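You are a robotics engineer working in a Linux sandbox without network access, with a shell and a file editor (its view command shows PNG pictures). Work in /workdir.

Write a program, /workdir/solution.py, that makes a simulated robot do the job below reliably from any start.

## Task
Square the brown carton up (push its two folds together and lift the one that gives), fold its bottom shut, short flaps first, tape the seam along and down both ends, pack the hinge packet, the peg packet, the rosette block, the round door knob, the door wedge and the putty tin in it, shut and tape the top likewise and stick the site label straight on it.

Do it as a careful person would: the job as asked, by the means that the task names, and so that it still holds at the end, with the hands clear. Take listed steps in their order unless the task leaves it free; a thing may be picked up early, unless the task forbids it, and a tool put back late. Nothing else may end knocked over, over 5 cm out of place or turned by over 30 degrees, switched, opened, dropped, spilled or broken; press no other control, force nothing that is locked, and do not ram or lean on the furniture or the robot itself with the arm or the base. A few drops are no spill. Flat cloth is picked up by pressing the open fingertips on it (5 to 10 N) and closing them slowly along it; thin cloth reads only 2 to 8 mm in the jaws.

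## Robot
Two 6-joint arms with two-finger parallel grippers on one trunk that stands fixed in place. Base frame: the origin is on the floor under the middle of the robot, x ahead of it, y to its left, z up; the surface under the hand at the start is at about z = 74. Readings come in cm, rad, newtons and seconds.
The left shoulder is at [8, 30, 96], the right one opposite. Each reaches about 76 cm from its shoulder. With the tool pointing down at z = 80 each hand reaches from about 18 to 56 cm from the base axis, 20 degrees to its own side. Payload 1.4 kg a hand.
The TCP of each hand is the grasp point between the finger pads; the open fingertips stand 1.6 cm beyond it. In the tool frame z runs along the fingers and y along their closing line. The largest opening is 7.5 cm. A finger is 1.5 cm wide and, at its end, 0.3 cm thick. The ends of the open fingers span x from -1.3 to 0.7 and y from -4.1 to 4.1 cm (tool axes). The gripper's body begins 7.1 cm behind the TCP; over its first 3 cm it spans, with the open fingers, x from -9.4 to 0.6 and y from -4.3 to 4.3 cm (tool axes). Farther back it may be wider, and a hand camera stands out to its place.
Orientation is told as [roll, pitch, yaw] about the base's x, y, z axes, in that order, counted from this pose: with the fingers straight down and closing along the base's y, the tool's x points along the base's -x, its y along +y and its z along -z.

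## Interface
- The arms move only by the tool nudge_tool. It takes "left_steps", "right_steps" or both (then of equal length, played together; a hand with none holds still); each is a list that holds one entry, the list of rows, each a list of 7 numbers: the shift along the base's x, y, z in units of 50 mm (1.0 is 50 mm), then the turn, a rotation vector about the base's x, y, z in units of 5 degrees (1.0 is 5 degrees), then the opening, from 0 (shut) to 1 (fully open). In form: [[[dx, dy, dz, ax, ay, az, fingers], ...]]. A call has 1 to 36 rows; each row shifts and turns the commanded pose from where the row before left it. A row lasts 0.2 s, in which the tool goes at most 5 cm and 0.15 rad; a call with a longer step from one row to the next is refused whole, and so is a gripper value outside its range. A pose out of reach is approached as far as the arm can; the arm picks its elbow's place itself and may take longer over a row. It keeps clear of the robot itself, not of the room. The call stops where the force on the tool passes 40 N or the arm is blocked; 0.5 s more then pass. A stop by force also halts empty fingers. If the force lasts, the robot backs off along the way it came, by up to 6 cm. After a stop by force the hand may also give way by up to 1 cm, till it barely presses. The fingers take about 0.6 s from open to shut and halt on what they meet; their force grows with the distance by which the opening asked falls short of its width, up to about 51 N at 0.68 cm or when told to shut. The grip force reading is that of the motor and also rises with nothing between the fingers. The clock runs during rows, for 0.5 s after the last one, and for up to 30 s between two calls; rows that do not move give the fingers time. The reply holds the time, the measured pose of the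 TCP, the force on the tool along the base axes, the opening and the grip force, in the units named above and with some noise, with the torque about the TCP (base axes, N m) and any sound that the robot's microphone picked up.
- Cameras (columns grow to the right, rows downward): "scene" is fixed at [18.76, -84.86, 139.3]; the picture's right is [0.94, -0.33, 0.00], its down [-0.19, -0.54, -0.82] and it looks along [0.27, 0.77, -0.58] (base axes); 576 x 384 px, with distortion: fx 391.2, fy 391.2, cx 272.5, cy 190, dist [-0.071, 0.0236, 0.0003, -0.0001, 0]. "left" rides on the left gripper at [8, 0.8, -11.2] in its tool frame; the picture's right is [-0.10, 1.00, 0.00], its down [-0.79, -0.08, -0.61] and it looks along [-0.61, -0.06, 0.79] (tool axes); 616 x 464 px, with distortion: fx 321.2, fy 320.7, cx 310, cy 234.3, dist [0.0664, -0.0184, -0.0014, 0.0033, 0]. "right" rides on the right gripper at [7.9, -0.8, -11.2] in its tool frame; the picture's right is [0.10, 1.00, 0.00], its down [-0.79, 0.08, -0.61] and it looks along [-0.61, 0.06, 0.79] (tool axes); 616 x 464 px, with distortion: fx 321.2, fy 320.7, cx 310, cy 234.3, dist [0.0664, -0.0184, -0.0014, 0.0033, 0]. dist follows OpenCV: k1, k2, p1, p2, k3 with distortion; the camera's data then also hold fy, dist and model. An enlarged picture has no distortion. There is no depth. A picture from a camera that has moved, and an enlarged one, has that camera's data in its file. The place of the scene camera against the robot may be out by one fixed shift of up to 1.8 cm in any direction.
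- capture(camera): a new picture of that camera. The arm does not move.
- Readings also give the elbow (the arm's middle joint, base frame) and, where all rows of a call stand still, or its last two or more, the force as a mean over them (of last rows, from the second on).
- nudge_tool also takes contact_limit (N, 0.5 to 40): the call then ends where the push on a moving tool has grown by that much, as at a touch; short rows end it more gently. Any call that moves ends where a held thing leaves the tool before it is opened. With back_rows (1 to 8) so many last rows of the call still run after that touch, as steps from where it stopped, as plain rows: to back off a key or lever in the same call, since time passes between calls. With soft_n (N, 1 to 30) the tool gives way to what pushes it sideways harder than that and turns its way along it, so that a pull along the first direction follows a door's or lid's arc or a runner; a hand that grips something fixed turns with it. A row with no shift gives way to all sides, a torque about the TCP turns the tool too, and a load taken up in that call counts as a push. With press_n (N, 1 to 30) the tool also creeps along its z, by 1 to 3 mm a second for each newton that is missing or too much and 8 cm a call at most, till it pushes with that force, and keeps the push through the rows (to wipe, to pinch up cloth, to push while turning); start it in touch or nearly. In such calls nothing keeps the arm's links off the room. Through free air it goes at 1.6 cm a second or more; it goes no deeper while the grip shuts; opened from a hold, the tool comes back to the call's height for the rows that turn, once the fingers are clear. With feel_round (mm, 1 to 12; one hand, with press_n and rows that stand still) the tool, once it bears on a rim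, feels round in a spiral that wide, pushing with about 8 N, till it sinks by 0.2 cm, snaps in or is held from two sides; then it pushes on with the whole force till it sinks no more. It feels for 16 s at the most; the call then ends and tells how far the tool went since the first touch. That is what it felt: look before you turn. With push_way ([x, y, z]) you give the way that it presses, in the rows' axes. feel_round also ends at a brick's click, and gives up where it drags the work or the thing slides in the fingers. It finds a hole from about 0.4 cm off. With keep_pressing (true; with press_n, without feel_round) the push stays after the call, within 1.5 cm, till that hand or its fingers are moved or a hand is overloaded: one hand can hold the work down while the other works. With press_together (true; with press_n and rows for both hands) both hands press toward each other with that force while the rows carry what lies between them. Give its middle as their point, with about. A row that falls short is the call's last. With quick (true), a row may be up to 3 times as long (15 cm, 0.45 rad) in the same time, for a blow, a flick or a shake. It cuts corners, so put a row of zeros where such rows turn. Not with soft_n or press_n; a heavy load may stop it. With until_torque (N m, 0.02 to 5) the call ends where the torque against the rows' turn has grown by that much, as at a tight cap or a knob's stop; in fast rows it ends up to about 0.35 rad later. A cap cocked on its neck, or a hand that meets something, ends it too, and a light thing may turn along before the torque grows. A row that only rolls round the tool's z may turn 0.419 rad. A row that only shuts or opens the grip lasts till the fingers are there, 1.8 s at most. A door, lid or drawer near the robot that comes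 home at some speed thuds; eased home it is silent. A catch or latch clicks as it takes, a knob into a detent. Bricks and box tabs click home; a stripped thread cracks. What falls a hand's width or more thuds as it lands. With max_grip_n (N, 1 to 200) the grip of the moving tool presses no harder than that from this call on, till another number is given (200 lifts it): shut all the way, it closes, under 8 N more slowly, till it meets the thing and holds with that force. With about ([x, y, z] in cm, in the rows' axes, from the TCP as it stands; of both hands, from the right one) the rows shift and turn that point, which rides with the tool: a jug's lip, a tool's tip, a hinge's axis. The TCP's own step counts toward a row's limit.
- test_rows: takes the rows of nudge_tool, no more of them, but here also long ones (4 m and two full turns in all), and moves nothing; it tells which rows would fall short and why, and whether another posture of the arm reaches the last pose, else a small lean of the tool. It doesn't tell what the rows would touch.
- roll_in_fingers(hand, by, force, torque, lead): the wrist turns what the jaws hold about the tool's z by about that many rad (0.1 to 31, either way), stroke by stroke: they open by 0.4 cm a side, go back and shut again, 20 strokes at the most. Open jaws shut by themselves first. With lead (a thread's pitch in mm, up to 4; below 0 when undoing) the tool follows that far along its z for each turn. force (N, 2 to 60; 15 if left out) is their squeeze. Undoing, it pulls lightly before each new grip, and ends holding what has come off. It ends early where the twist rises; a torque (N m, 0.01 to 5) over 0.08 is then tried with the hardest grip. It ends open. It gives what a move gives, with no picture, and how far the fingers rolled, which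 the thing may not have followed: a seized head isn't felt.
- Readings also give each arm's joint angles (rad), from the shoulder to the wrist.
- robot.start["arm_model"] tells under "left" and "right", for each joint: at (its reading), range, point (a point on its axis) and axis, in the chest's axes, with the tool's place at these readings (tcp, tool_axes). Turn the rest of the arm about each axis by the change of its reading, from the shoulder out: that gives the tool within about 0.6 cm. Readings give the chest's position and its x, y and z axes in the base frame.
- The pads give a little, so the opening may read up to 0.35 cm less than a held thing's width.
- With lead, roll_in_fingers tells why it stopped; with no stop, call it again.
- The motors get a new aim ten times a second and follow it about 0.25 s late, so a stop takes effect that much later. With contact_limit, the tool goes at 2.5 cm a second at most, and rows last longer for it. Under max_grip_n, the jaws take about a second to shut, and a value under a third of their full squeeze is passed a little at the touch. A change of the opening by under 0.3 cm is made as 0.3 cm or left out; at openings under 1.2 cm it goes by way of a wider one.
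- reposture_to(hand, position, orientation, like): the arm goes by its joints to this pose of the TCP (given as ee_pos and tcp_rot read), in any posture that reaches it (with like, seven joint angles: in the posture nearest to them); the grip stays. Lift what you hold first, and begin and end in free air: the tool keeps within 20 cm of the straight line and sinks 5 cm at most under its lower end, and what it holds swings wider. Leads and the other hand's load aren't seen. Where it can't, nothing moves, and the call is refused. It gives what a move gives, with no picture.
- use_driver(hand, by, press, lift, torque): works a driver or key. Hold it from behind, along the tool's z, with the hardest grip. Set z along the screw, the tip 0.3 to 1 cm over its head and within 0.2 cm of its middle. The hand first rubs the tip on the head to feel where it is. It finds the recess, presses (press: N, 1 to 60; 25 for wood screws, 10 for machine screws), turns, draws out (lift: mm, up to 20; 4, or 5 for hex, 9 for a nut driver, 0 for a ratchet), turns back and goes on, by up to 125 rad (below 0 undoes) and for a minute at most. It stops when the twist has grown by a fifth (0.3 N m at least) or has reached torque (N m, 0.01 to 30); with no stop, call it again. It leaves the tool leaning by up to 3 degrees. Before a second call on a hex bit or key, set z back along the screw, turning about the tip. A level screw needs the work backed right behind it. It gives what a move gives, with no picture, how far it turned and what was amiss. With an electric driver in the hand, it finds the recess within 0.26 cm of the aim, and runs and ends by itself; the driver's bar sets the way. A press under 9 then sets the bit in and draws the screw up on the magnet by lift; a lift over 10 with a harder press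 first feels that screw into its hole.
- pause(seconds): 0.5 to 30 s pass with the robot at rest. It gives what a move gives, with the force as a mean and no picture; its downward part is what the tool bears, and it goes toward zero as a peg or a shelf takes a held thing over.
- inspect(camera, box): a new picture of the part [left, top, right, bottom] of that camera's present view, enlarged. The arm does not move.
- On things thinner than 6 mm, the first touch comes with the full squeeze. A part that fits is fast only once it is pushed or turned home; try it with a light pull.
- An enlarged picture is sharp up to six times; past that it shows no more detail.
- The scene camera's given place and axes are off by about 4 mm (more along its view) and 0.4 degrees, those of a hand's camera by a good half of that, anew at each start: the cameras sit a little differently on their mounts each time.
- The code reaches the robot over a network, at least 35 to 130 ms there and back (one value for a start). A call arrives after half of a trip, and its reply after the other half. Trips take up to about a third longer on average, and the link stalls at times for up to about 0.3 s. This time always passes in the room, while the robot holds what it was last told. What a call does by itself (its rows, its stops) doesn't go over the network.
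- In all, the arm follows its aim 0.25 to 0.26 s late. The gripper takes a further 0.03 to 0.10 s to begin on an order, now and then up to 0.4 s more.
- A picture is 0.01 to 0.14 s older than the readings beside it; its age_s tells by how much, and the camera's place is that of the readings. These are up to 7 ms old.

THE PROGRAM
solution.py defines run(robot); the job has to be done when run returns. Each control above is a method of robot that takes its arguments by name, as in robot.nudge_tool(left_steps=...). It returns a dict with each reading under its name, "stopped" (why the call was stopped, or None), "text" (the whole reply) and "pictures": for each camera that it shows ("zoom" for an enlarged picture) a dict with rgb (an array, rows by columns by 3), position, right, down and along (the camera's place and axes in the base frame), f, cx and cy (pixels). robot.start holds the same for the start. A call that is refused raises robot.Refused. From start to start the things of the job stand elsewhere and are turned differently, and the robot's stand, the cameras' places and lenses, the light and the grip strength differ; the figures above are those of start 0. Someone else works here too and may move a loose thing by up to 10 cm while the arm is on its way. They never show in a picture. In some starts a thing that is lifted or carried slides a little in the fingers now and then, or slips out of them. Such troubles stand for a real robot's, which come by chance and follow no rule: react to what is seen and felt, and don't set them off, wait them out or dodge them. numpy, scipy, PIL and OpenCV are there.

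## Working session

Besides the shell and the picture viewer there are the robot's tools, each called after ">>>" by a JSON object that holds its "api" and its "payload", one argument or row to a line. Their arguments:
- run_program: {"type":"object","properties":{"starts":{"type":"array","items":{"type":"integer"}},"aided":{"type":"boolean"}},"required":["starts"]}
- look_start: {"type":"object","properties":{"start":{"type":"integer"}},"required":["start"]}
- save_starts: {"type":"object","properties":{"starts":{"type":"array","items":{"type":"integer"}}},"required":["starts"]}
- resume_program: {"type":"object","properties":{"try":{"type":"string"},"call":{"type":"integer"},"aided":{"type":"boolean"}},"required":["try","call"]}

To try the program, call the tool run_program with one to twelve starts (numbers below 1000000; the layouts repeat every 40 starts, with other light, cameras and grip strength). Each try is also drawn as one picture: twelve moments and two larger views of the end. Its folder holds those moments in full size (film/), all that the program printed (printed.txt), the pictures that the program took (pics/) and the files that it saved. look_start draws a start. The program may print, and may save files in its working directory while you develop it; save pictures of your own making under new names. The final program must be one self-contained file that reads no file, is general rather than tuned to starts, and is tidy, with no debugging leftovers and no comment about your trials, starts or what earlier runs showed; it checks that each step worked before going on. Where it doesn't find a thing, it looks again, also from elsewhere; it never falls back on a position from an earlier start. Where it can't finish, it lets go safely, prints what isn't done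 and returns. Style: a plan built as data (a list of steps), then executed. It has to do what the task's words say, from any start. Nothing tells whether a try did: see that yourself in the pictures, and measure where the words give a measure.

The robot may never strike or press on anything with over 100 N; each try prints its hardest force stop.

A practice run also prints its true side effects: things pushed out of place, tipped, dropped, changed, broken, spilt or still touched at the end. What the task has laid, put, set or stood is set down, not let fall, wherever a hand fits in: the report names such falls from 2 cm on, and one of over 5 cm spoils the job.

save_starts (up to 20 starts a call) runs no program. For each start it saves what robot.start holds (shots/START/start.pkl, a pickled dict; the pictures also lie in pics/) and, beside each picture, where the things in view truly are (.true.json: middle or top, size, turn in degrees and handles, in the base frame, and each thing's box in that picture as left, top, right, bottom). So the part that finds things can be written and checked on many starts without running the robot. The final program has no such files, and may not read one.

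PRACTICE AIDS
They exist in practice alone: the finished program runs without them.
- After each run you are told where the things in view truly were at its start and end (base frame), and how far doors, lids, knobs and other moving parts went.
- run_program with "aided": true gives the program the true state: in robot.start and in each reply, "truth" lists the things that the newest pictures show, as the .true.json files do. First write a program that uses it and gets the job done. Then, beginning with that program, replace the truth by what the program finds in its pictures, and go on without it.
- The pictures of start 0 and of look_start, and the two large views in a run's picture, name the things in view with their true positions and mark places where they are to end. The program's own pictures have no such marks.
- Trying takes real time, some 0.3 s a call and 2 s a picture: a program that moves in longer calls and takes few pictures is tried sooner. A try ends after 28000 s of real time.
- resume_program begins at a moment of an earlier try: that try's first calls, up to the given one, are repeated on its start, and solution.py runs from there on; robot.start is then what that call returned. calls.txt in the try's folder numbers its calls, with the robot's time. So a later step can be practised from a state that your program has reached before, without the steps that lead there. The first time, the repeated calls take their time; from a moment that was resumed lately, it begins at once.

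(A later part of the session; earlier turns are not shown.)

```bash
cd /workdir; wc -l src/*.py; cat src/c_room.py; cat src/y_mend.py; cat src/z_plan.py
```

```text
   395 src/a_base.py
   208 src/b_calib.py
   287 src/c_room.py
   136 src/d_fit.py
   249 src/d_see.py
   321 src/e_carton.py
    76 src/f_turn.py
   275 src/g_tape.py
   329 src/h_pack.py
   145 src/i_label.py
    56 src/y_mend.py
   103 src/z_plan.py
  2580 total


# ---------------------------------------------------------------- the things and the room between them

LONG, SHORT, WALL, FLAP, CARD = 12.0, 8.5, 5.05, 8.4, 0.35
ITEMS = {'hinge packet': (8.0, 4.8, 2.8), 'peg packet': (7.5, 4.5, 3.4), 'rosette block': (5.6, 5.6, 2.4),
         'round door knob': (4.8, 4.8, 3.9), 'door wedge': (8.4, 3.6, 3.0), 'putty tin': (5.4, 5.4, 3.4)}
TURNS = {'hinge packet': 180, 'peg packet': 180, 'rosette block': 90, 'round door knob': 0, 'door wedge': 360, 'putty tin': 0}
SIZES = {**ITEMS, 'gun': (30.7, 12.5, 5.8), 'feeder': (15.2, 12.0, 7.5)}


def prism(corners, foot, top, paint):
    """The faces and edges of an upright prism; `top` may give each corner a height of its own."""
    low, high = (np.column_stack([corners, np.broadcast_to(z, len(corners))]) for z in (foot, top))
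    n, after = len(corners), np.roll(np.arange(len(corners)), -1)
    faces = [*np.stack([low, low[after], high[after], high], 1)]
    faces += [end[[i, i + 1, n - 2 - i, n - 1 - i]] for end in (low, high) for i in range(n // 2 - 1)]
    edges = [np.stack(ends, 1) for ends in [(low, low[after]), (high, high[after])] + [(low, high)] * (n == 4)]
    return np.array(faces), np.vstack(edges), [paint] * len(faces)


def slab(x0, x1, width, foot, top, paint, y=0.0):
    return prism([(x, y + s * width / 2) for x, s in ((x0, -1), (x0, 1), (x1, 1), (x1, -1))], foot, top, paint)


def drum(radius, foot, top, paint, x=0.0, y=0.0):
    return prism([(x + radius * cos(a), y + radius * sin(a)) for a in range(0, 360, 30)], foot, top, paint)


SHAPES = {
    'hinge packet': [slab(-4, 4, 4.8, 0, 2.8, 'blue')],
    'peg packet': [slab(-3.75, 3.75, 4.5, 0, 3.4, 'green')],
    'rosette block': [slab(-2.8, 2.8, 5.6, 0, 2.0, 'mahogany')],
    'round door knob': [drum(2.2, 0, 0.4, 'black'), drum(2.42, 2.4, 3.2, 'black')],
    'door wedge': [slab(-4.2, 4.2, 3.6, 0, [3.4, 3.4, 0.3, 0.3], 'pine')],
    'putty tin': [drum(2.74, 0, 3.4, 'red')],
    'gun': [slab(-15.35, -3, 3.0, 1.7, 4.1, 'blue', -1.7), drum(5.5, 0.5, 5.3, 'orange', 3.4, 0.8),
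            drum(3.7, 5.3, 5.4, 'blue', 3.4, 0.8), drum(1.2, 0.4, 5.4, None, 14.15, -5.05)],
    'feeder': [slab(-3.5, 7.35, 11.9, 0, 7.2, None), slab(-6.7, 4.7, 7.6, 7.5, 7.51, 'white')],
}


class Thing:
    """A block of the given size, by default upright on the table. A tilt rolls and pitches it about its middle."""

    def __init__(self, size, place, yaw=0.0, foot=TABLE, name=None, tilt=(0, 0)):
        self.size, self.yaw, self.name, self.tilt = np.array(size, float), yaw, name, np.array(tilt, float)
        self.centre = level(place, foot + size[2] / 2)

    @cached_property
    def axes(self):
        return turn(Z, self.yaw) @ turn(Y, self.tilt[1]) @ turn(X, self.tilt[0])

    @property
    def foot(self):
        return self.centre[2] - self.size[2] / 2

    @property
    def fallen(self):
        return self.tilt.any()

    def block(self):
        return self

    def distance(self, points):
        beyond = np.abs((points - self.centre) @ self.axes) - self.size / 2
        return norm(np.maximum(beyond, 0)) + np.minimum(beyond.max(-1), 0)

    def varied(self, change):
        """Shifted along x and y, turned and, with more figures, raised by so many millimetres and tilted."""
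        x, y, yaw, up, *tilt = np.r_[change, NONE][:6]
        return Thing(self.size, self.centre + vec(x, y, 0), wrap(self.yaw + yaw), self.foot + up / 10, self.name, self.tilt + tilt)

    def resting(self):
        """Raised or lowered till it lies on the table."""
        return self.varied([0, 0, 0, 10 * (TABLE - (self.shape()[0][..., 2].min() if self.fallen else self.foot))])

    def shape(self):
        faces, edges, paints = (np.concatenate(part) for part in zip(*SHAPES[self.name]))
        origin = self.centre - self.axes[:, 2] * self.size[2] / 2
        return origin + faces @ self.axes.T, origin + edges @ self.axes.T, paints


class Carton:
    """The carton as twelve panels. Its own x runs along the short walls, y along the long ones, z to the upper end.

    A pitch of -90 lays that end toward the robot; a skew of -90 folds the walls flat.
    Flap angles (0 open, 90 shut) are those of the left, right, near and far flap.
    """

    def __init__(self, place, yaw, pitch=0.0, skew=0.0, upper=(0, 0, 0, 0), lower=(0, 0, 0, 0)):
        self.place, self.yaw, self.pitch, self.skew = level(place, TABLE), yaw, pitch, skew
        self.upper, self.lower = np.array(upper, float), np.array(lower, float)

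    def but(self, **changes):
        return Carton(**{**vars(self), **changes})

    @property
    def axes(self):
        return turn(Z, self.yaw) @ turn(Y, self.pitch)

    @property
    def centre(self):
        return self.place + Z * (CARD / 2 - (self.own_panels() @ self.axes[2]).min())

    def own_panels(self):
        short = vec(cos(self.skew), sin(self.skew), 0)
        walls = [(s * LONG * Y, short, SHORT, s * np.cross(short, Z), WALL - 0.2) for s in (1, -1)]
        walls += [(s * SHORT * short, Y, LONG, -s * X, WALL + 0.15) for s in (-1, 1)]
        walls = [(mid - inward * CARD / 2, along, half, inward, hinge) for mid, along, half, inward, hinge in walls]
        panels = [[mid + along * half * i + Z * hinge * j for i, j in ((-1, -1), (1, -1), (1, 1), (-1, 1))]
                  for mid, along, half, _, hinge in walls]
        for end, angles in ((Z, self.upper), (-Z, self.lower)):
            for (mid, along, half, inward, hinge), angle in zip(walls, angles):
                flap = FLAP * (end * cos(angle) + inward * sin(angle))
                panels.append([mid + end * hinge + along * (half - 0.3) * i + flap * j
                               for i, j in ((-1, 0), (1, 0), (1, 1), (-1, 1))])
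        return np.array(panels)

    def panels(self):
        return self.centre + self.own_panels() @ self.axes.T

    def varied(self, change):
        return self.but(place=self.place + vec(*change[:2], 0), yaw=self.yaw + change[2],
                        skew=max(-88.0, self.skew + change[3]), upper=np.minimum(self.upper + change[4:8], [170, 170, 91, 91]))

    def shape(self):
        panels = self.panels()
        normals = np.cross(panels[:, 1] - panels[:, 0], panels[:, 3] - panels[:, 0])[:, None]
        faces = np.vstack([panels + side * normals / norm(normals)[..., None] for side in (CARD / 2, -CARD / 2)])
        return faces, np.stack([faces, np.roll(faces, -1, 1)], 2).reshape(-1, 2, 3), np.array(['card'] * 24)

    def block(self):
        corners = (self.panels().reshape(-1, 3) - self.place) @ turn(Z, self.yaw)
        low, high = corners.min(0) - CARD / 2, corners.max(0) + CARD / 2
        return Thing(high - low, self.place + turn(Z, self.yaw) @ (low + high) / 2, self.yaw)


PLATFORM = Thing((29, 91, 10.2), (2.5, 0), foot=76)
TABLE_TOP = Thing((200, 200, 4), (50, 0), foot=TABLE - 4)
FINGER = np.array([(0.4, -1.3), (-0.4, -1.3), (0.3, 0), (-1.5, 0), (0.1, 1.3), (-2.6, 1.3), (-0.2, 2.6), (-3.9, 2.6),
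                   (-0.4, 4.2), (-3, 4.2), (-5.7, 4.2), (-8.3, 5.2)])
PALM = np.array([(x, y, -7, 1.8) for x in (-1, -4.4, -7.8) for y in (-2.7, 0, 2.7)]
                + [(-4.4, 0, z, 3.1) for z in (-10.5, -13.5, -16.6)]
                + [(8, 0, -11.2, 1.8), (5, 0, -11, 0.8), (2, 0, -11, 0.8)])


def line(a, b, count):
    return np.linspace(a, b, count)


def balls(points, radius):
    return np.column_stack([points, np.broadcast_to(radius, len(points))])


def moved(spheres, p, R):
    return balls(p + spheres[:, :3] @ R.T, spheres[:, 3])


def body(hand, q, opening):
    """Spheres (centre and radius) that fill an arm with its hand."""
    p, R, points, axes = chain(hand, q)
    radius = 0.3 + 0.15 * (FINGER[:, 1] + 1.3)
    fingers = [np.column_stack([FINGER[:, 0], s * (opening / 2 + radius - 0.15), -FINGER[:, 1], radius]) for s in (1, -1)]
    motor = SIDE[hand] * axes[4] * 7.2
    return np.vstack([moved(np.vstack([*fingers, PALM]), p, R), balls(line(points[4], points[4] + motor, 3), 3.1),
                      balls(line(points[3], points[3] + motor, 2), 3.3), balls(line(points[3], points[2], 7), 4.3),
                      balls(line(points[2], points[1], 6), 5.0)])


def gap(a, b):
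    return (cdist(a[:, :3], b[:, :3]) - a[:, 3:] - b[:, 3]).min()


def room(spheres, blocks):
    return min((block.distance(spheres[:, :3]) - spheres[:, 3]).min() for block in blocks)


class Limb:
    """The other arm, as something to keep clear of."""

    def __init__(self, arm):
        self.spheres = np.vstack([body(arm.hand, joints(arm.hand, *arm.aim)[0], 7.5 * arm.grip), moved(arm.held, *arm.aim)])

    def distance(self, points):
        return (cdist(points, self.spheres[:, :3]) - self.spheres[:, 3]).min(1)


def blocks_of(bot, *but):
    return [thing.block() for name, thing in bot.things.items() if name not in but]


def clearance(bot, hand, pose, opening, blocks, least=0.0):
    """How far the arm and what it holds keep from the blocks, the table and the platform; below 0 out of reach."""
    q, margin = joints(hand, *pose)
    if margin < least:
        return 30 * margin - 5
    spheres = body(hand, q, opening)
    plain = room(spheres[:-3], [PLATFORM])
    spheres = np.vstack([spheres, moved(bot.arm[hand].held, *pose)])
    return min(plain, room(spheres, blocks or [PLATFORM]), (spheres[:, 2] - spheres[:, 3]).min() - TABLE + 1.5)


def ways_between(hand, start, end):
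    """Ways from pose to pose: through the joints, then over rising heights, then by postures off to the side."""
    for height in (0, 86, 92, 98, 104, 110):
        rise, fall = ([(q, R) for q in line(p, level(p, max(p[2], height)), int(max(height - p[2], 0) / 3) + 1)]
                      for p, R in (start, end))
        rise, fall = ([part[0]] + [pose for pose in part[1:] if joints(hand, *pose)[1] > 0] for part in (rise, fall))
        yield rise[1:] + swing(hand, rise[-1], fall[-1]) + fall[-2::-1]
    chance, ends = np.random.default_rng(0), np.array([joints(hand, *pose)[0] for pose in (start, end)])
    for spread in line(0.15, 0.5, 120):
        q = chance.dirichlet((1, 1)) @ ends + spread * chance.normal(size=6)
        by = chain(hand, np.clip(q, LIMITS[:, 0] + 0.1, LIMITS[:, 1] - 0.1))[:2]
        yield swing(hand, start, by) + swing(hand, by, end)


def route(bot, hand, end, opening, blocks):
    """The first way to a pose that keeps clear of all things; at its ends it may be as near as they are."""
    start = bot.arm[hand].aim
    width = 7.5 * max(opening, bot.arm[hand].grip)
    least = min(0.01, reach(hand, (start, end))) - 0.01
    ends = [(pose[0], clearance(bot, hand, pose, width, blocks, least)) for pose in (start, end)]
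    best = (-np.inf, None)
    for way in ways_between(hand, start, end):
        spare = np.inf
        for pose in way:
            asked = min(2.5, *(free - 0.3 + 0.25 * norm(pose[0] - p) for p, free in ends))
            spare = min(spare, clearance(bot, hand, pose, width, blocks, least) - asked)
            if spare < best[0]:
                break
        if spare > best[0] + 0.2 or spare >= 0:
            best = spare, way
        if spare >= 0:
            break
    require(best[0] > -3, f'no free way for the {hand} hand')
    return [(*pose, opening) for pose in best[1]]


def travel(bot, **goals):
    """Takes hands through free air to (position, axes, opening); one after the other where they would meet."""
    def least_gap(stages):
        at = {h: bot.arm[h].aim for h in HANDS}
        gaps = []
        for stage in stages:
            for k in range(max(map(len, stage.values()))):
                at.update({h: way[min(k, len(way) - 1)][:2] for h, way in stage.items()})
                gaps.append(gap(*(body(h, joints(h, *at[h])[0], 7.5) for h in HANDS)))
        return min(min(gaps), 3.0)

    for arm in [bot.arm[h] for h in HANDS if h not in goals and not norm(bot.arm[h].push) and not bot.arm[h].holds]:
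        if any(room(body(h, joints(h, *goal[:2])[0], 7.5), [Limb(arm)]) < 2 for h, goal in goals.items()):
            goals[arm.hand] = *posture(arm.hand, ASIDE), 1
    blocks = blocks_of(bot) + [Limb(bot.arm[h]) for h in HANDS if h not in goals]
    ways = {h: route(bot, h, goal[:2], goal[2], blocks) for h, goal in goals.items()}
    singly = [{h: way} for h, way in ways.items()]
    stages = max(([ways], singly, singly[::-1]), key=least_gap)
    if len(goals) == 2 and least_gap(stages) < 1:
        for hand, other, goal in (('right', bot.left, (*posture('right', ASIDE), goals['right'][2])),
                                  ('left', bot.right, goals['left']), ('right', bot.left, goals['right'])):
            bot.go(hand, *route(bot, hand, goal[:2], goal[2], blocks + [Limb(other)]), step=4.5, turn_step=0.14)
    else:
        for stage in stages:
            bot.move(**stage, step=4.5, turn_step=0.14)
    bot.regain()


def eyeing(target, bearing, slope, distance):
    """The tool pose whose camera sees a point beside the fingers, looking along a bearing and down a slope."""
    out = -turn(Z, bearing) @ X
    R = end_on(out, 90 - slope - 20)
    return target + distance * (out * cos(slope) + Z * sin(slope)) - R @ vec(8, 0, -11.2), R


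def end_on(out, lean):
    """Tool axes for a hand that leans toward `out` and closes across it, with its camera on that side."""
    return frame(-Z * cos(lean) - out * sin(lean), np.cross(out, Z))


def against(edge, way, R, depth):
    """The TCP at which shut fingers, pushing along `way` with their tips `depth` below a level edge, touch it."""
    h = np.linspace(-1.6, 4.6, 63)
    back = np.interp(h, [-1.6, 0, 2.5, 3.8, 4.6], [-0.6, -2, -4.5, -6.5, -9.4])
    rims = np.vstack([np.column_stack([x, s * (0.79 + 0.305 * h), -h]) for x in (back, 0.59 - 0.07 * h) for s in (1, -1)])
    rims = rims @ R.T
    height, along = rims[:, 2].min() + depth, np.cross(Z, way)
    return edge - Z * height - way * (rims[rims[:, 2] <= height] @ way).max() - along * (1.2 * R[:, 2] @ along)


# ---------------------------------------------------------------- putting things right after trouble

def withdraw(bot, arm):
    """Takes the push off a hand and draws it back along its fingers, then upward till it is clear of all things."""
    (p, R), opening = arm.aim, np.clip(arm.grip or arm.opening / 7.5 + 0.2, 0.25, 1) * (not arm.holds)
    way = [(p - 3 * R[:, 2] * (not arm.holds) + up * Z, R) for up in range(1, 25, 2)]
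    way = [pose for pose in way if joints(arm.hand, *pose)[1] > -0.05]
    free = [clearance(bot, arm.hand, pose, 7.5 * opening, blocks_of(bot), -1) > 2 for pose in [(p, R), *way]]
    bot.go(arm.hand, (None, None, opening, NONE), rest=2)
    if way and not free[0]:
        bot.go(arm.hand, *way[:(free + [True]).index(True)], step=1.5)


def let_go(bot, keep=None):
    """Sets down what the hands hold, but for one thing to keep, and takes them clear of the work."""
    bot.wait(1)
    for name, place in bot.lost.items():
        if name in SIZES:
            bot.things[name] = Thing((30, 30, 20) if name == 'gun' else (12, 12, 8), place, name=name)
    for arm in (bot.right, bot.left):
        if arm.holds in {'carton', 'label'} - {keep}:
            arm.hold(None)
        withdraw(bot, arm)
    if bot.right.holds == 'gun':
        lay_gun_by(bot)
    if bot.left.holds:
        set_down(bot, *bot.known['taken'])
    travel(bot, **{h: (*posture(h, REST), bot.arm[h].idle()) for h in HANDS})


def fell_in(bot, name):
    """Whether a thing has slipped out right over the open carton, or is seen in it; then it counts as packed."""
    if name not in ITEMS or lying(bot):
        return False
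    thing = Thing(SIZES[name], bot.lost[name], name=name)
    if bot.things['carton'].block().distance(thing.centre) > 0 and not in_carton(bot, thing):
        return False
    bot.known['packed'] = thing
    del bot.things[name]
    return True


def recover(bot):
    """Frees the hands, then finds out how the carton stands and where anything that has slipped out lies."""
    let_go(bot, keep='label')
    for name in list(bot.lost):
        if name in SIZES:
            require(search(bot, name, HANDS, 40) or fell_in(bot, name), f'the {name} is not found')
        del bot.lost[name]
    if 'carton' in bot.things:
        box = bot.things['carton']
        if box.upper[2] > 60 and not bot.known['taped']:
            bot.things['carton'] = box.but(upper=(90, 90, 48, 48))
        find(bot, 'carton', 'skew')


# ---------------------------------------------------------------- the plan

def always(bot):
    return True


def still_flat(bot):
    return bot.things['carton'].skew < -30 and lying(bot)


def lying(bot):
    return bot.things['carton'].pitch != 0


def closed_end_up(bot):
    return not lying(bot) and bot.things['carton'].lower[0] < 45


def short_flaps_up(bot):
    return min(bot.things['carton'].upper[:2]) < 70 or 'jammed' in bot.known


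def long_flaps_up(bot):
    return min(bot.things['carton'].upper[2:]) < 80


def fewer_packed_than(count):
    return lambda bot: sum(name not in bot.things for name in ITEMS) < count


def unheld(bot):
    return not norm(bot.left.push)


def label_on_feeder(bot):
    return 'label grip' not in bot.known or refit(bot, 'feeder', watch(bot, 'feeder', ['right'], 0))


def label_not_laid(bot):
    return 'label' not in bot.known


def shut_and_tape(end, depth, hold):
    """The stages for one end of the carton; its short flaps are bent to `depth` degrees for `hold` seconds."""
    strip = [(long_flaps_up, fold_long_flaps), (unheld, set_straight), (unheld, hold_down), (always, fetch_gun, REVERSED),
             (always, lay_tape), (always, cut_tape), (always, lay_gun_by), (always, check_strip)]
    return [(f'fold the {end} shut and tape its seam', [(short_flaps_up, fold_short_flaps, depth, hold), *strip]),
            ('turn the carton round', [(always, swap_ends)]),
            (f'tape the {end} down its other end', strip)]


# Each stage is an aim and its steps; each step is a condition, an action and the action's arguments.
PLAN = [
    ('calibrate the arms and cameras', [(always, calibrate)]),
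    ('find the things', [(always, take_stock)]),
    ('lay the tape gun ready', [(always, park_gun)]),
    ('clear the work place', [(always, clear_work_place)]),
    ('square the carton up', [(still_flat, bring_carton), (still_flat, square_up), (lying, stand_up), (always, true_up)]),
    *shut_and_tape('bottom', 153, 3),
    ('turn the carton over', [(closed_end_up, lay_over), (lying, stand_up)]),
    *[(f'pack thing {count} of {len(ITEMS)}', [(fewer_packed_than(count), pack_one), (always, check_packed)])
      for count in range(1, len(ITEMS) + 1)],
    *shut_and_tape('top', 138, 30),
    ('put the tape gun back', [(always, make_room_for_gun), (always, return_gun)]),
    ('stick the label on', [(label_on_feeder, take_label), (label_not_laid, lay_label), (always, press_label)]),
]
ATTEMPTS = 4


def carry_out(bot, aim, steps):
    """Runs a stage; after trouble it puts things right and begins anew. Returns the trouble that remains, if any."""
    trouble = None
    for _ in range(ATTEMPTS):
        try:
            if trouble:
                print(f'Trying again to {aim}: {trouble}.')
                recover(bot)
            for condition, action, *arguments in steps:
                if condition(bot):
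                    bot.known['carton before'] = bot.things.get('carton')
                    action(bot, *arguments)
            return None
        except (Trouble, bot.robot.Refused) as error:
            trouble = error
    return trouble


def run(robot):
    bot, undone = Bot(robot), []
    for number, (aim, steps) in enumerate(PLAN):
        trouble = carry_out(bot, aim, steps)
        if trouble:
            undone.append(f'{aim} ({trouble})')
            if not isinstance(trouble, Doubt):
                undone += [later for later, _ in PLAN[number + 1:]]
                break
    try:
        let_go(bot)
    except (Trouble, robot.Refused) as trouble:
        undone.append(f'take the hands clear ({trouble})')
    print('Not done: ' + '; '.join(undone) + '.' if undone else 'The carton is packed, taped and labelled.')
```

```bash
cd /workdir; cat src/a_base.py
```

```text
"""Makes up a flat carton, packs it, tapes it shut and labels it, with two arms.

Lengths are in cm, angles in degrees (joint angles in rad), forces in N; all in the base frame.
"""
import re
from contextlib import suppress
from functools import cache, cached_property

import cv2
import numpy as np
from scipy.sparse import coo_matrix
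from scipy.sparse.csgraph import connected_components
from scipy.spatial.distance import cdist
from scipy.spatial.transform import Rotation

TABLE = 74.0
HANDS = ('left', 'right')
SIDE = {'left': 1.0, 'right': -1.0}
X, Y, Z = np.eye(3)
NONE = np.zeros(3)
DOWN = np.diag([-1.0, 1.0, -1.0])


class Trouble(Exception):
    """A step did not give what it should."""


class Doubt(Trouble):
    """A result does not look right, but the rest of the job can go on."""


class Shifted(Trouble):
    """A thing does not lie as the plan for it had assumed; nothing has been touched yet."""


def require(condition, message, kind=Trouble):
    if not condition:
        raise kind(message)


# ---------------------------------------------------------------- geometry

def vec(*values):
    return np.array(values, float)


def norm(v):
    return np.linalg.norm(v, axis=-1)


def unit(v):
    return np.asarray(v, float) / norm(v)


def sin(degrees):
    return np.sin(np.radians(degrees))


def cos(degrees):
    return np.cos(np.radians(degrees))


def wrap(degrees, period=360):
    return (degrees + period / 2) % period - period / 2


def heading(v):
    return np.degrees(np.arctan2(v[1], v[0]))


def level(p, z):
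    return vec(p[0], p[1], z)


def spin(v):
    """Rotation matrix of a rotation vector."""
    return cv2.Rodrigues(np.asarray(v, float))[0]


def rotvec(R):
    return Rotation.from_matrix(R).as_rotvec()


def turn(axis, degrees):
    return spin(unit(axis) * np.radians(degrees))


def rpy(roll=0.0, pitch=0.0, yaw=0.0):
    """Tool axes, counted from fingers down; a negative pitch points them ahead."""
    return turn(Z, yaw) @ turn(Y, pitch) @ turn(X, roll) @ DOWN


def frame(z, y):
    x = unit(np.cross(y, z))
    return np.column_stack([x, np.cross(unit(z), x), unit(z)])


def tip(p, R):
    """The TCP for fingertips at p."""
    return p - 1.6 * R[:, 2]


# ---------------------------------------------------------------- the arms

LIMITS = np.array([[-2.58, 3.01], [-1.53, 2.05], [0.04, 3.05], [-1.53, 1.53], [0.04, 3.10], [-2.05, 2.05]])
STIFFNESS = vec(80, 80, 80, 11, 10, 10)
SLACK = vec(0.007, 0.020, 0.017, 0.017, 0.013, 0.013)
WRIST = vec(4.4, 0, 16.63)
FULL_GRIP, GENTLE_GRIP = 200, 30


def chain(hand, q):
    """Tool position and axes, and each joint's point and axis, at the joint angles q."""
    s = SIDE[hand]
    axes = [-s * Z, Y, Y, Y, s * X, s * Z]
    links = [vec(6, 30 * s, 96), 2 * X, 26.4 * Z, vec(24.5, 0, 6.0), -7.4 * Z, NONE]
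    p, R, points, ways = NONE, np.eye(3), [], []
    for link, axis, angle in zip(links, axes, q - vec(0, 0, 1, 1, 1, 0) * np.pi / 2):
        p = p + R @ link
        points.append(p)
        ways.append(R @ axis)
        R = R @ spin(axis * angle)
    R = R @ DOWN
    return p + R @ WRIST, R, np.array(points), np.array(ways)


def joints(hand, p, R):
    """Joint angles for a tool pose, and their least distance from a limit (below 0: out of reach)."""
    s = SIDE[hand]
    w = p - R @ WRIST - vec(6, 30 * s, 96)
    azimuth = np.arctan2(w[1], w[0])
    L = spin(-azimuth * Z) @ R
    side = np.arcsin(np.clip(L[1, 2], -1, 1))
    pitch = (np.arctan2(-L[2, 2], L[0, 2]) + 2.0) % (2 * np.pi) - 2.0
    M = (spin((pitch - np.pi / 2) * Y) @ spin(side * X)).T @ L @ DOWN
    r, h = np.hypot(w[0], w[1]) - 2 - 7.4 * np.cos(pitch), w[2] + 7.4 * np.sin(pitch)
    d, upper, lower = np.hypot(r, h), 26.4, np.hypot(24.5, 6.0)
    bend = np.arccos(np.clip((d * d - upper ** 2 - lower ** 2) / (2 * upper * lower), -1, 1))
    shoulder = np.arctan2(r, h) - np.arctan2(lower * np.sin(bend), upper + lower * np.cos(bend))
    elbow = bend + np.arctan2(6.0, 24.5)
    q = vec(-s * azimuth, shoulder, elbow, pitch - shoulder - elbow + np.pi / 2, np.pi / 2 + s * side,
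            s * np.arctan2(M[1, 0], M[0, 0]))
    return q, min(np.min(q - LIMITS[:, 0]), np.min(LIMITS[:, 1] - q), (upper + lower - d) / 5)


def read_pose(reading, hand):
    return np.array(reading[hand + '_ee_pos']), rpy(*np.degrees(reading[hand + '_tcp_rot']))


class Arm:
    """One arm: where it is meant to be, and the command that brings its soft joints there."""

    def __init__(self, hand, reading):
        self.hand = hand
        self.offset, self.mount, self.table = np.zeros(6), np.zeros(6), None
        self.grip = min(1.0, reading[hand + '_opening'] / 7.5)
        self.read(reading)
        self.sent, self.astray, self.squeeze = self.read_at, False, FULL_GRIP
        self.restart()
        self.hold(None)

    def hold(self, name, spheres=(), load=(0.0, NONE), point=1.2 * Z):
        """Notes what the hand holds: the spheres that fill it, its weight and middle, and its work point, in tool axes."""
        self.holds, self.width, self.load, self.point = name, self.opening, load, point
        self.held = np.reshape(spheres, (-1, 4))

    def has_lost(self, text):
        return self.holds and (f'({self.hand} hand): the held thing left' in text or self.opening < self.width / 2 - 0.05)

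    def read(self, reading):
        self.read_at = read_pose(reading, self.hand)
        self.opening = reading[self.hand + '_opening']

    def restart(self):
        self.aim, self.way, self.bias, self.push = self.pose(), np.zeros(6), np.zeros(6), NONE

    def angles(self):
        return joints(self.hand, *self.read_at)[0] + self.offset

    def pose(self):
        return chain(self.hand, self.angles())[:2]

    def tips(self):
        p, R = self.pose()
        return p + 1.6 * R[:, 2]

    def idle(self):
        """The opening for a way through free air."""
        return 0 if self.holds else 1

    def levers(self, q, point):
        p, R, points, axes = chain(self.hand, q)
        return np.cross(axes, p + R @ point - points) / 100

    def felt(self):
        """The hand's push on its work, from how far the joints trail their command."""
        q = self.angles()
        lag = joints(self.hand, *self.sent)[0] + self.offset - q - SLACK * self.way
        torque = STIFFNESS * lag - self.levers(q, self.load[1])[:, 2] * self.load[0]
        weight = 1 / (STIFFNESS * SLACK + 0.2)
        return np.linalg.lstsq(self.levers(q, self.point) * weight[:, None], torque * weight, rcond=None)[0]

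    def command(self, q, push):
        """The pose to ask for; where a joint meets its limit, the others keep the work point in place."""
        torque = self.levers(q, self.point) @ push + self.levers(q, self.load[1])[:, 2] * self.load[0]
        wish = q - self.offset + SLACK * self.way + self.bias + torque / STIFFNESS
        held = np.clip(wish, LIMITS[:, 0], LIMITS[:, 1])
        if np.any(held != wish):
            levers = self.levers(q, self.point).T
            held[:3] += np.linalg.lstsq(levers[:, :3], levers @ (wish - held), rcond=0.08)[0]
        return chain(self.hand, held)[:2]


def swing(hand, start, end, lift=0.0):
    """Waypoints from one pose to another, evenly through the joints."""
    q0, q1 = joints(hand, *start)[0], joints(hand, *end)[0]
    count = int(np.abs(q1 - q0).max() / 0.12) + 1
    way = []
    for share in np.arange(1, count + 1) / count:
        p, R = chain(hand, q0 + (q1 - q0) * share)[:2]
        way.append((p + Z * lift * np.sin(np.pi * share), R))
    return way


def finely(poses, stages):
    """The stages, with as many between them as keep every row within the robot's longest step."""
    fine = []
    for stage in stages:
        steps = [(p - p0, rotvec(R @ R0.T)) for (p0, R0, *_), (p, R, _) in zip(poses, stage)]
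        count = max(int(max(norm(shift) / 4.9, norm(angle) / 0.147)) + 1 for shift, angle in steps)
        fine += [[(p - shift * rest, spin(-angle * rest) @ R, opening) for (p, R, opening), (shift, angle) in zip(stage, steps)]
                 for rest in np.arange(count)[::-1] / count]
        poses = stage
    return fine


def rows_of(start, goals):
    return [np.r_[(p - p0) / 5, np.degrees(rotvec(R @ R0.T)) / 5, opening].tolist()
            for (p0, R0, *_), (p, R, opening) in zip([start, *goals], goals)]


class Bot:
    """The robot, with its readings and pictures put right by what the survey has found."""

    def __init__(self, robot):
        self.robot = robot
        self.arm = {h: Arm(h, robot.start) for h in HANDS}
        self.left, self.right = self.arm['left'], self.arm['right']
        self.heard, self.at_rest = '', False
        self.known = {}
        self.things = {}
        self.lost = {}
        self.misgrips = []

    def take(self, reply):
        for arm in self.arm.values():
            arm.read(reply)
        self.heard += ''.join(re.findall(r'heard:(.*\w)', reply['text']))
        self.at_rest = False
        return reply

    def wait(self, seconds):
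        self.take(self.robot.pause(seconds=seconds))
        self.at_rest = seconds >= 2

    def limit_grip(self, hand, newtons):
        arm = self.arm[hand]
        if arm.squeeze != newtons:
            self.take(self.robot.nudge_tool(**{hand + '_steps': [[[0.0] * 6 + [arm.grip]]]}, max_grip_n=newtons))
            arm.squeeze = newtons

    def send(self, goals):
        """Plays (position, axes, opening) goals for each hand.

        Any stop sets the commands of both hands to about their readings. After a harmless one they are taken up again.
        """
        hands, todo, mishaps = list(goals), list(zip(*goals.values())), 0
        while todo:
            arms = [self.arm[h] for h in hands]
            todo = finely([arm.sent for arm in arms], todo)
            size = int(np.ceil(len(todo) / np.ceil(len(todo) / 36)))
            rows = {arm.hand + '_steps': [rows_of(arm.sent, part)] for arm, part in zip(arms, zip(*todo[:size]))}
            reply = self.take(self.robot.nudge_tool(**rows))
            stop, short = reply['stopped'] or '', 'out of reach' in reply['text']
            cut = re.search(r'row (\d+)', stop or reply['text']) if stop or short else None
            size = min(size, int(cut[1])) if cut else size
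            for arm, (p, R, opening) in zip(arms, todo[size - 1]):
                arm.sent, arm.grip = (p, R), opening
                if f'{arm.hand} hand out of reach' in reply['text']:
                    arm.sent, arm.astray = arm.command(arm.angles(), arm.push), True
            if stop:
                still = [arm for arm in self.arm.values() if arm not in arms]
                hands += [arm.hand for arm in still]
                todo = [(*stage, *((*arm.sent, arm.grip) for arm in still)) for stage in todo]
                for arm in self.arm.values():
                    arm.sent, arm.astray = arm.read_at, True
            emptied = [arm for arm in self.arm.values() if arm.has_lost(reply['text'])]
            mishaps += 3 if stop else bool(cut)
            if emptied or mishaps > 8 or stop and not re.search('left the tool|was blocked;', stop):
                for h in hands:
                    self.arm[h].restart()
                for arm in emptied:
                    self.lose(arm)
                raise Trouble('a move was stopped')
            todo = todo[size - bool(stop):]
            if len(todo) == 1 and '(right hand): the arm was blocked' in stop and self.right.load[0]:
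                last = dict(zip(hands, todo[0]))
                self.set_command(self.right, *last['right'][:2])
                hands, todo = ['left'], [(last['left'],)]

    def set_command(self, arm, p, R):
        """Commands a pose near the present one outright, also where a load makes the arm trail it by far."""
        with suppress(self.robot.Refused):
            angles = Rotation.from_matrix(R @ DOWN).as_euler('xyz')
            self.take(self.robot.reposture_to(hand=arm.hand, position=p.tolist(), orientation=angles.tolist()))
            arm.sent, arm.astray = (p, R), False

    def lose(self, arm):
        """Notes where a thing has slipped out of a hand."""
        name, (p, R) = arm.holds, arm.pose()
        self.lost[name] = p + R @ arm.load[1]
        arm.hold(None)
        raise Trouble(f'the {name} has slipped from the fingers')

    def move(self, left=None, right=None, step=3.0, turn_step=0.11, rest=0, settle=0):
        """Straight legs through waypoints (position, axes, opening, push); None keeps a value."""
        ways = {h: way for h, way in zip(HANDS, (left, right)) if way is not None}
        goals = {h: [] for h in ways}
        now = {h: (*self.arm[h].aim, self.arm[h].grip, self.arm[h].push) for h in ways}
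        q = {h: joints(h, *self.arm[h].aim)[0] for h in ways}
        for k in range(max(len(way) for way in ways.values())):
            given = {h: (*(way[k] if k < len(way) else ()), *[None] * 4) for h, way in ways.items()}
            to = {h: [old if new is None else new for old, new in zip(now[h], given[h])] for h in ways}
            legs = {h: (to[h][0] - now[h][0], rotvec(to[h][1] @ now[h][1].T), to[h][3] - now[h][3]) for h in ways}
            count = max(int(max(norm(shift) / step, norm(angle) / turn_step, norm(push) / 2.5) - 1e-6) + 1
                        for shift, angle, push in legs.values())
            for h, (shift, angle, push) in legs.items():
                arm = self.arm[h]
                for share in np.arange(1, count + 1) / count:
                    ahead = self.solve(h, now[h][0] + shift * share, spin(angle * share) @ now[h][1], to[h][2])
                    arm.way = np.clip(arm.way + (ahead - q[h]) / 0.002, -1, 1)
                    q[h] = ahead
                    goals[h].append((*arm.command(ahead, now[h][3] + push * share), to[h][2]))
            now = to
        for h in ways:
            goals[h] += goals[h][-1:] * rest
            self.arm[h].aim, self.arm[h].push = tuple(now[h][:2]), now[h][3]
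        self.send(goals)
        for _ in range(settle):
            self.settle(ways)

    def regain(self):
        """In free air: gives a hand whose command is no longer known exactly a new one."""
        for arm in self.arm.values():
            if (arm.astray or norm(arm.pose()[0] - arm.aim[0]) > 3) and not norm(arm.push):
                self.set_command(arm, *arm.sent)

    def solve(self, hand, p, R, opening):
        q, margin = joints(hand, p, R)
        require(margin > -0.2, f'the {hand} hand cannot reach {np.round(p)}')
        return q

    def settle(self, hands):
        """Takes out what friction has left between the aim and the readings."""
        goals = {}
        for h in hands:
            arm = self.arm[h]
            p, R = arm.pose()
            if norm(p - arm.aim[0]) > 0.12 or norm(rotvec(R @ arm.aim[1].T)) > 0.02:
                q = joints(h, *arm.aim)[0]
                gap = np.clip(q - arm.angles(), -0.05, 0.05)
                off = np.abs(gap) > 0.0015
                arm.bias = arm.bias + off * gap * np.where(gap * arm.way > 0, 0.9, 0.4)
                arm.way = np.where(off, np.sign(gap), arm.way)
                goals[h] = [(*arm.command(q, arm.push), arm.grip)] * 2
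        if goals:
            self.send(goals)

    def feel_down(self, *hands):
        """Lowers hands that are nearly in touch till they bear lightly on what lies under them."""
        for _ in range(3):
            aims = {h: level(self.arm[h].aim[0], min(self.arm[h].aim[0][2], self.arm[h].pose()[0][2])) for h in hands}
            self.move(**{h: [(p, None, None, -3 * Z)] for h, p in aims.items()}, step=0.4, rest=1)

    def go(self, hand, *way, **options):
        self.move(**{hand: way}, **options)

    def both(self, way_of, **options):
        self.move(*(way_of(h) for h in HANDS), **options)

    def look(self, hand):
        """A picture from a hand at rest; after a move, its camera comes to rest later than its readings do."""
        if not self.at_rest:
            self.wait(2)
        return View(hand, self.robot.capture(camera=hand)['pictures'][hand], self.arm)
```

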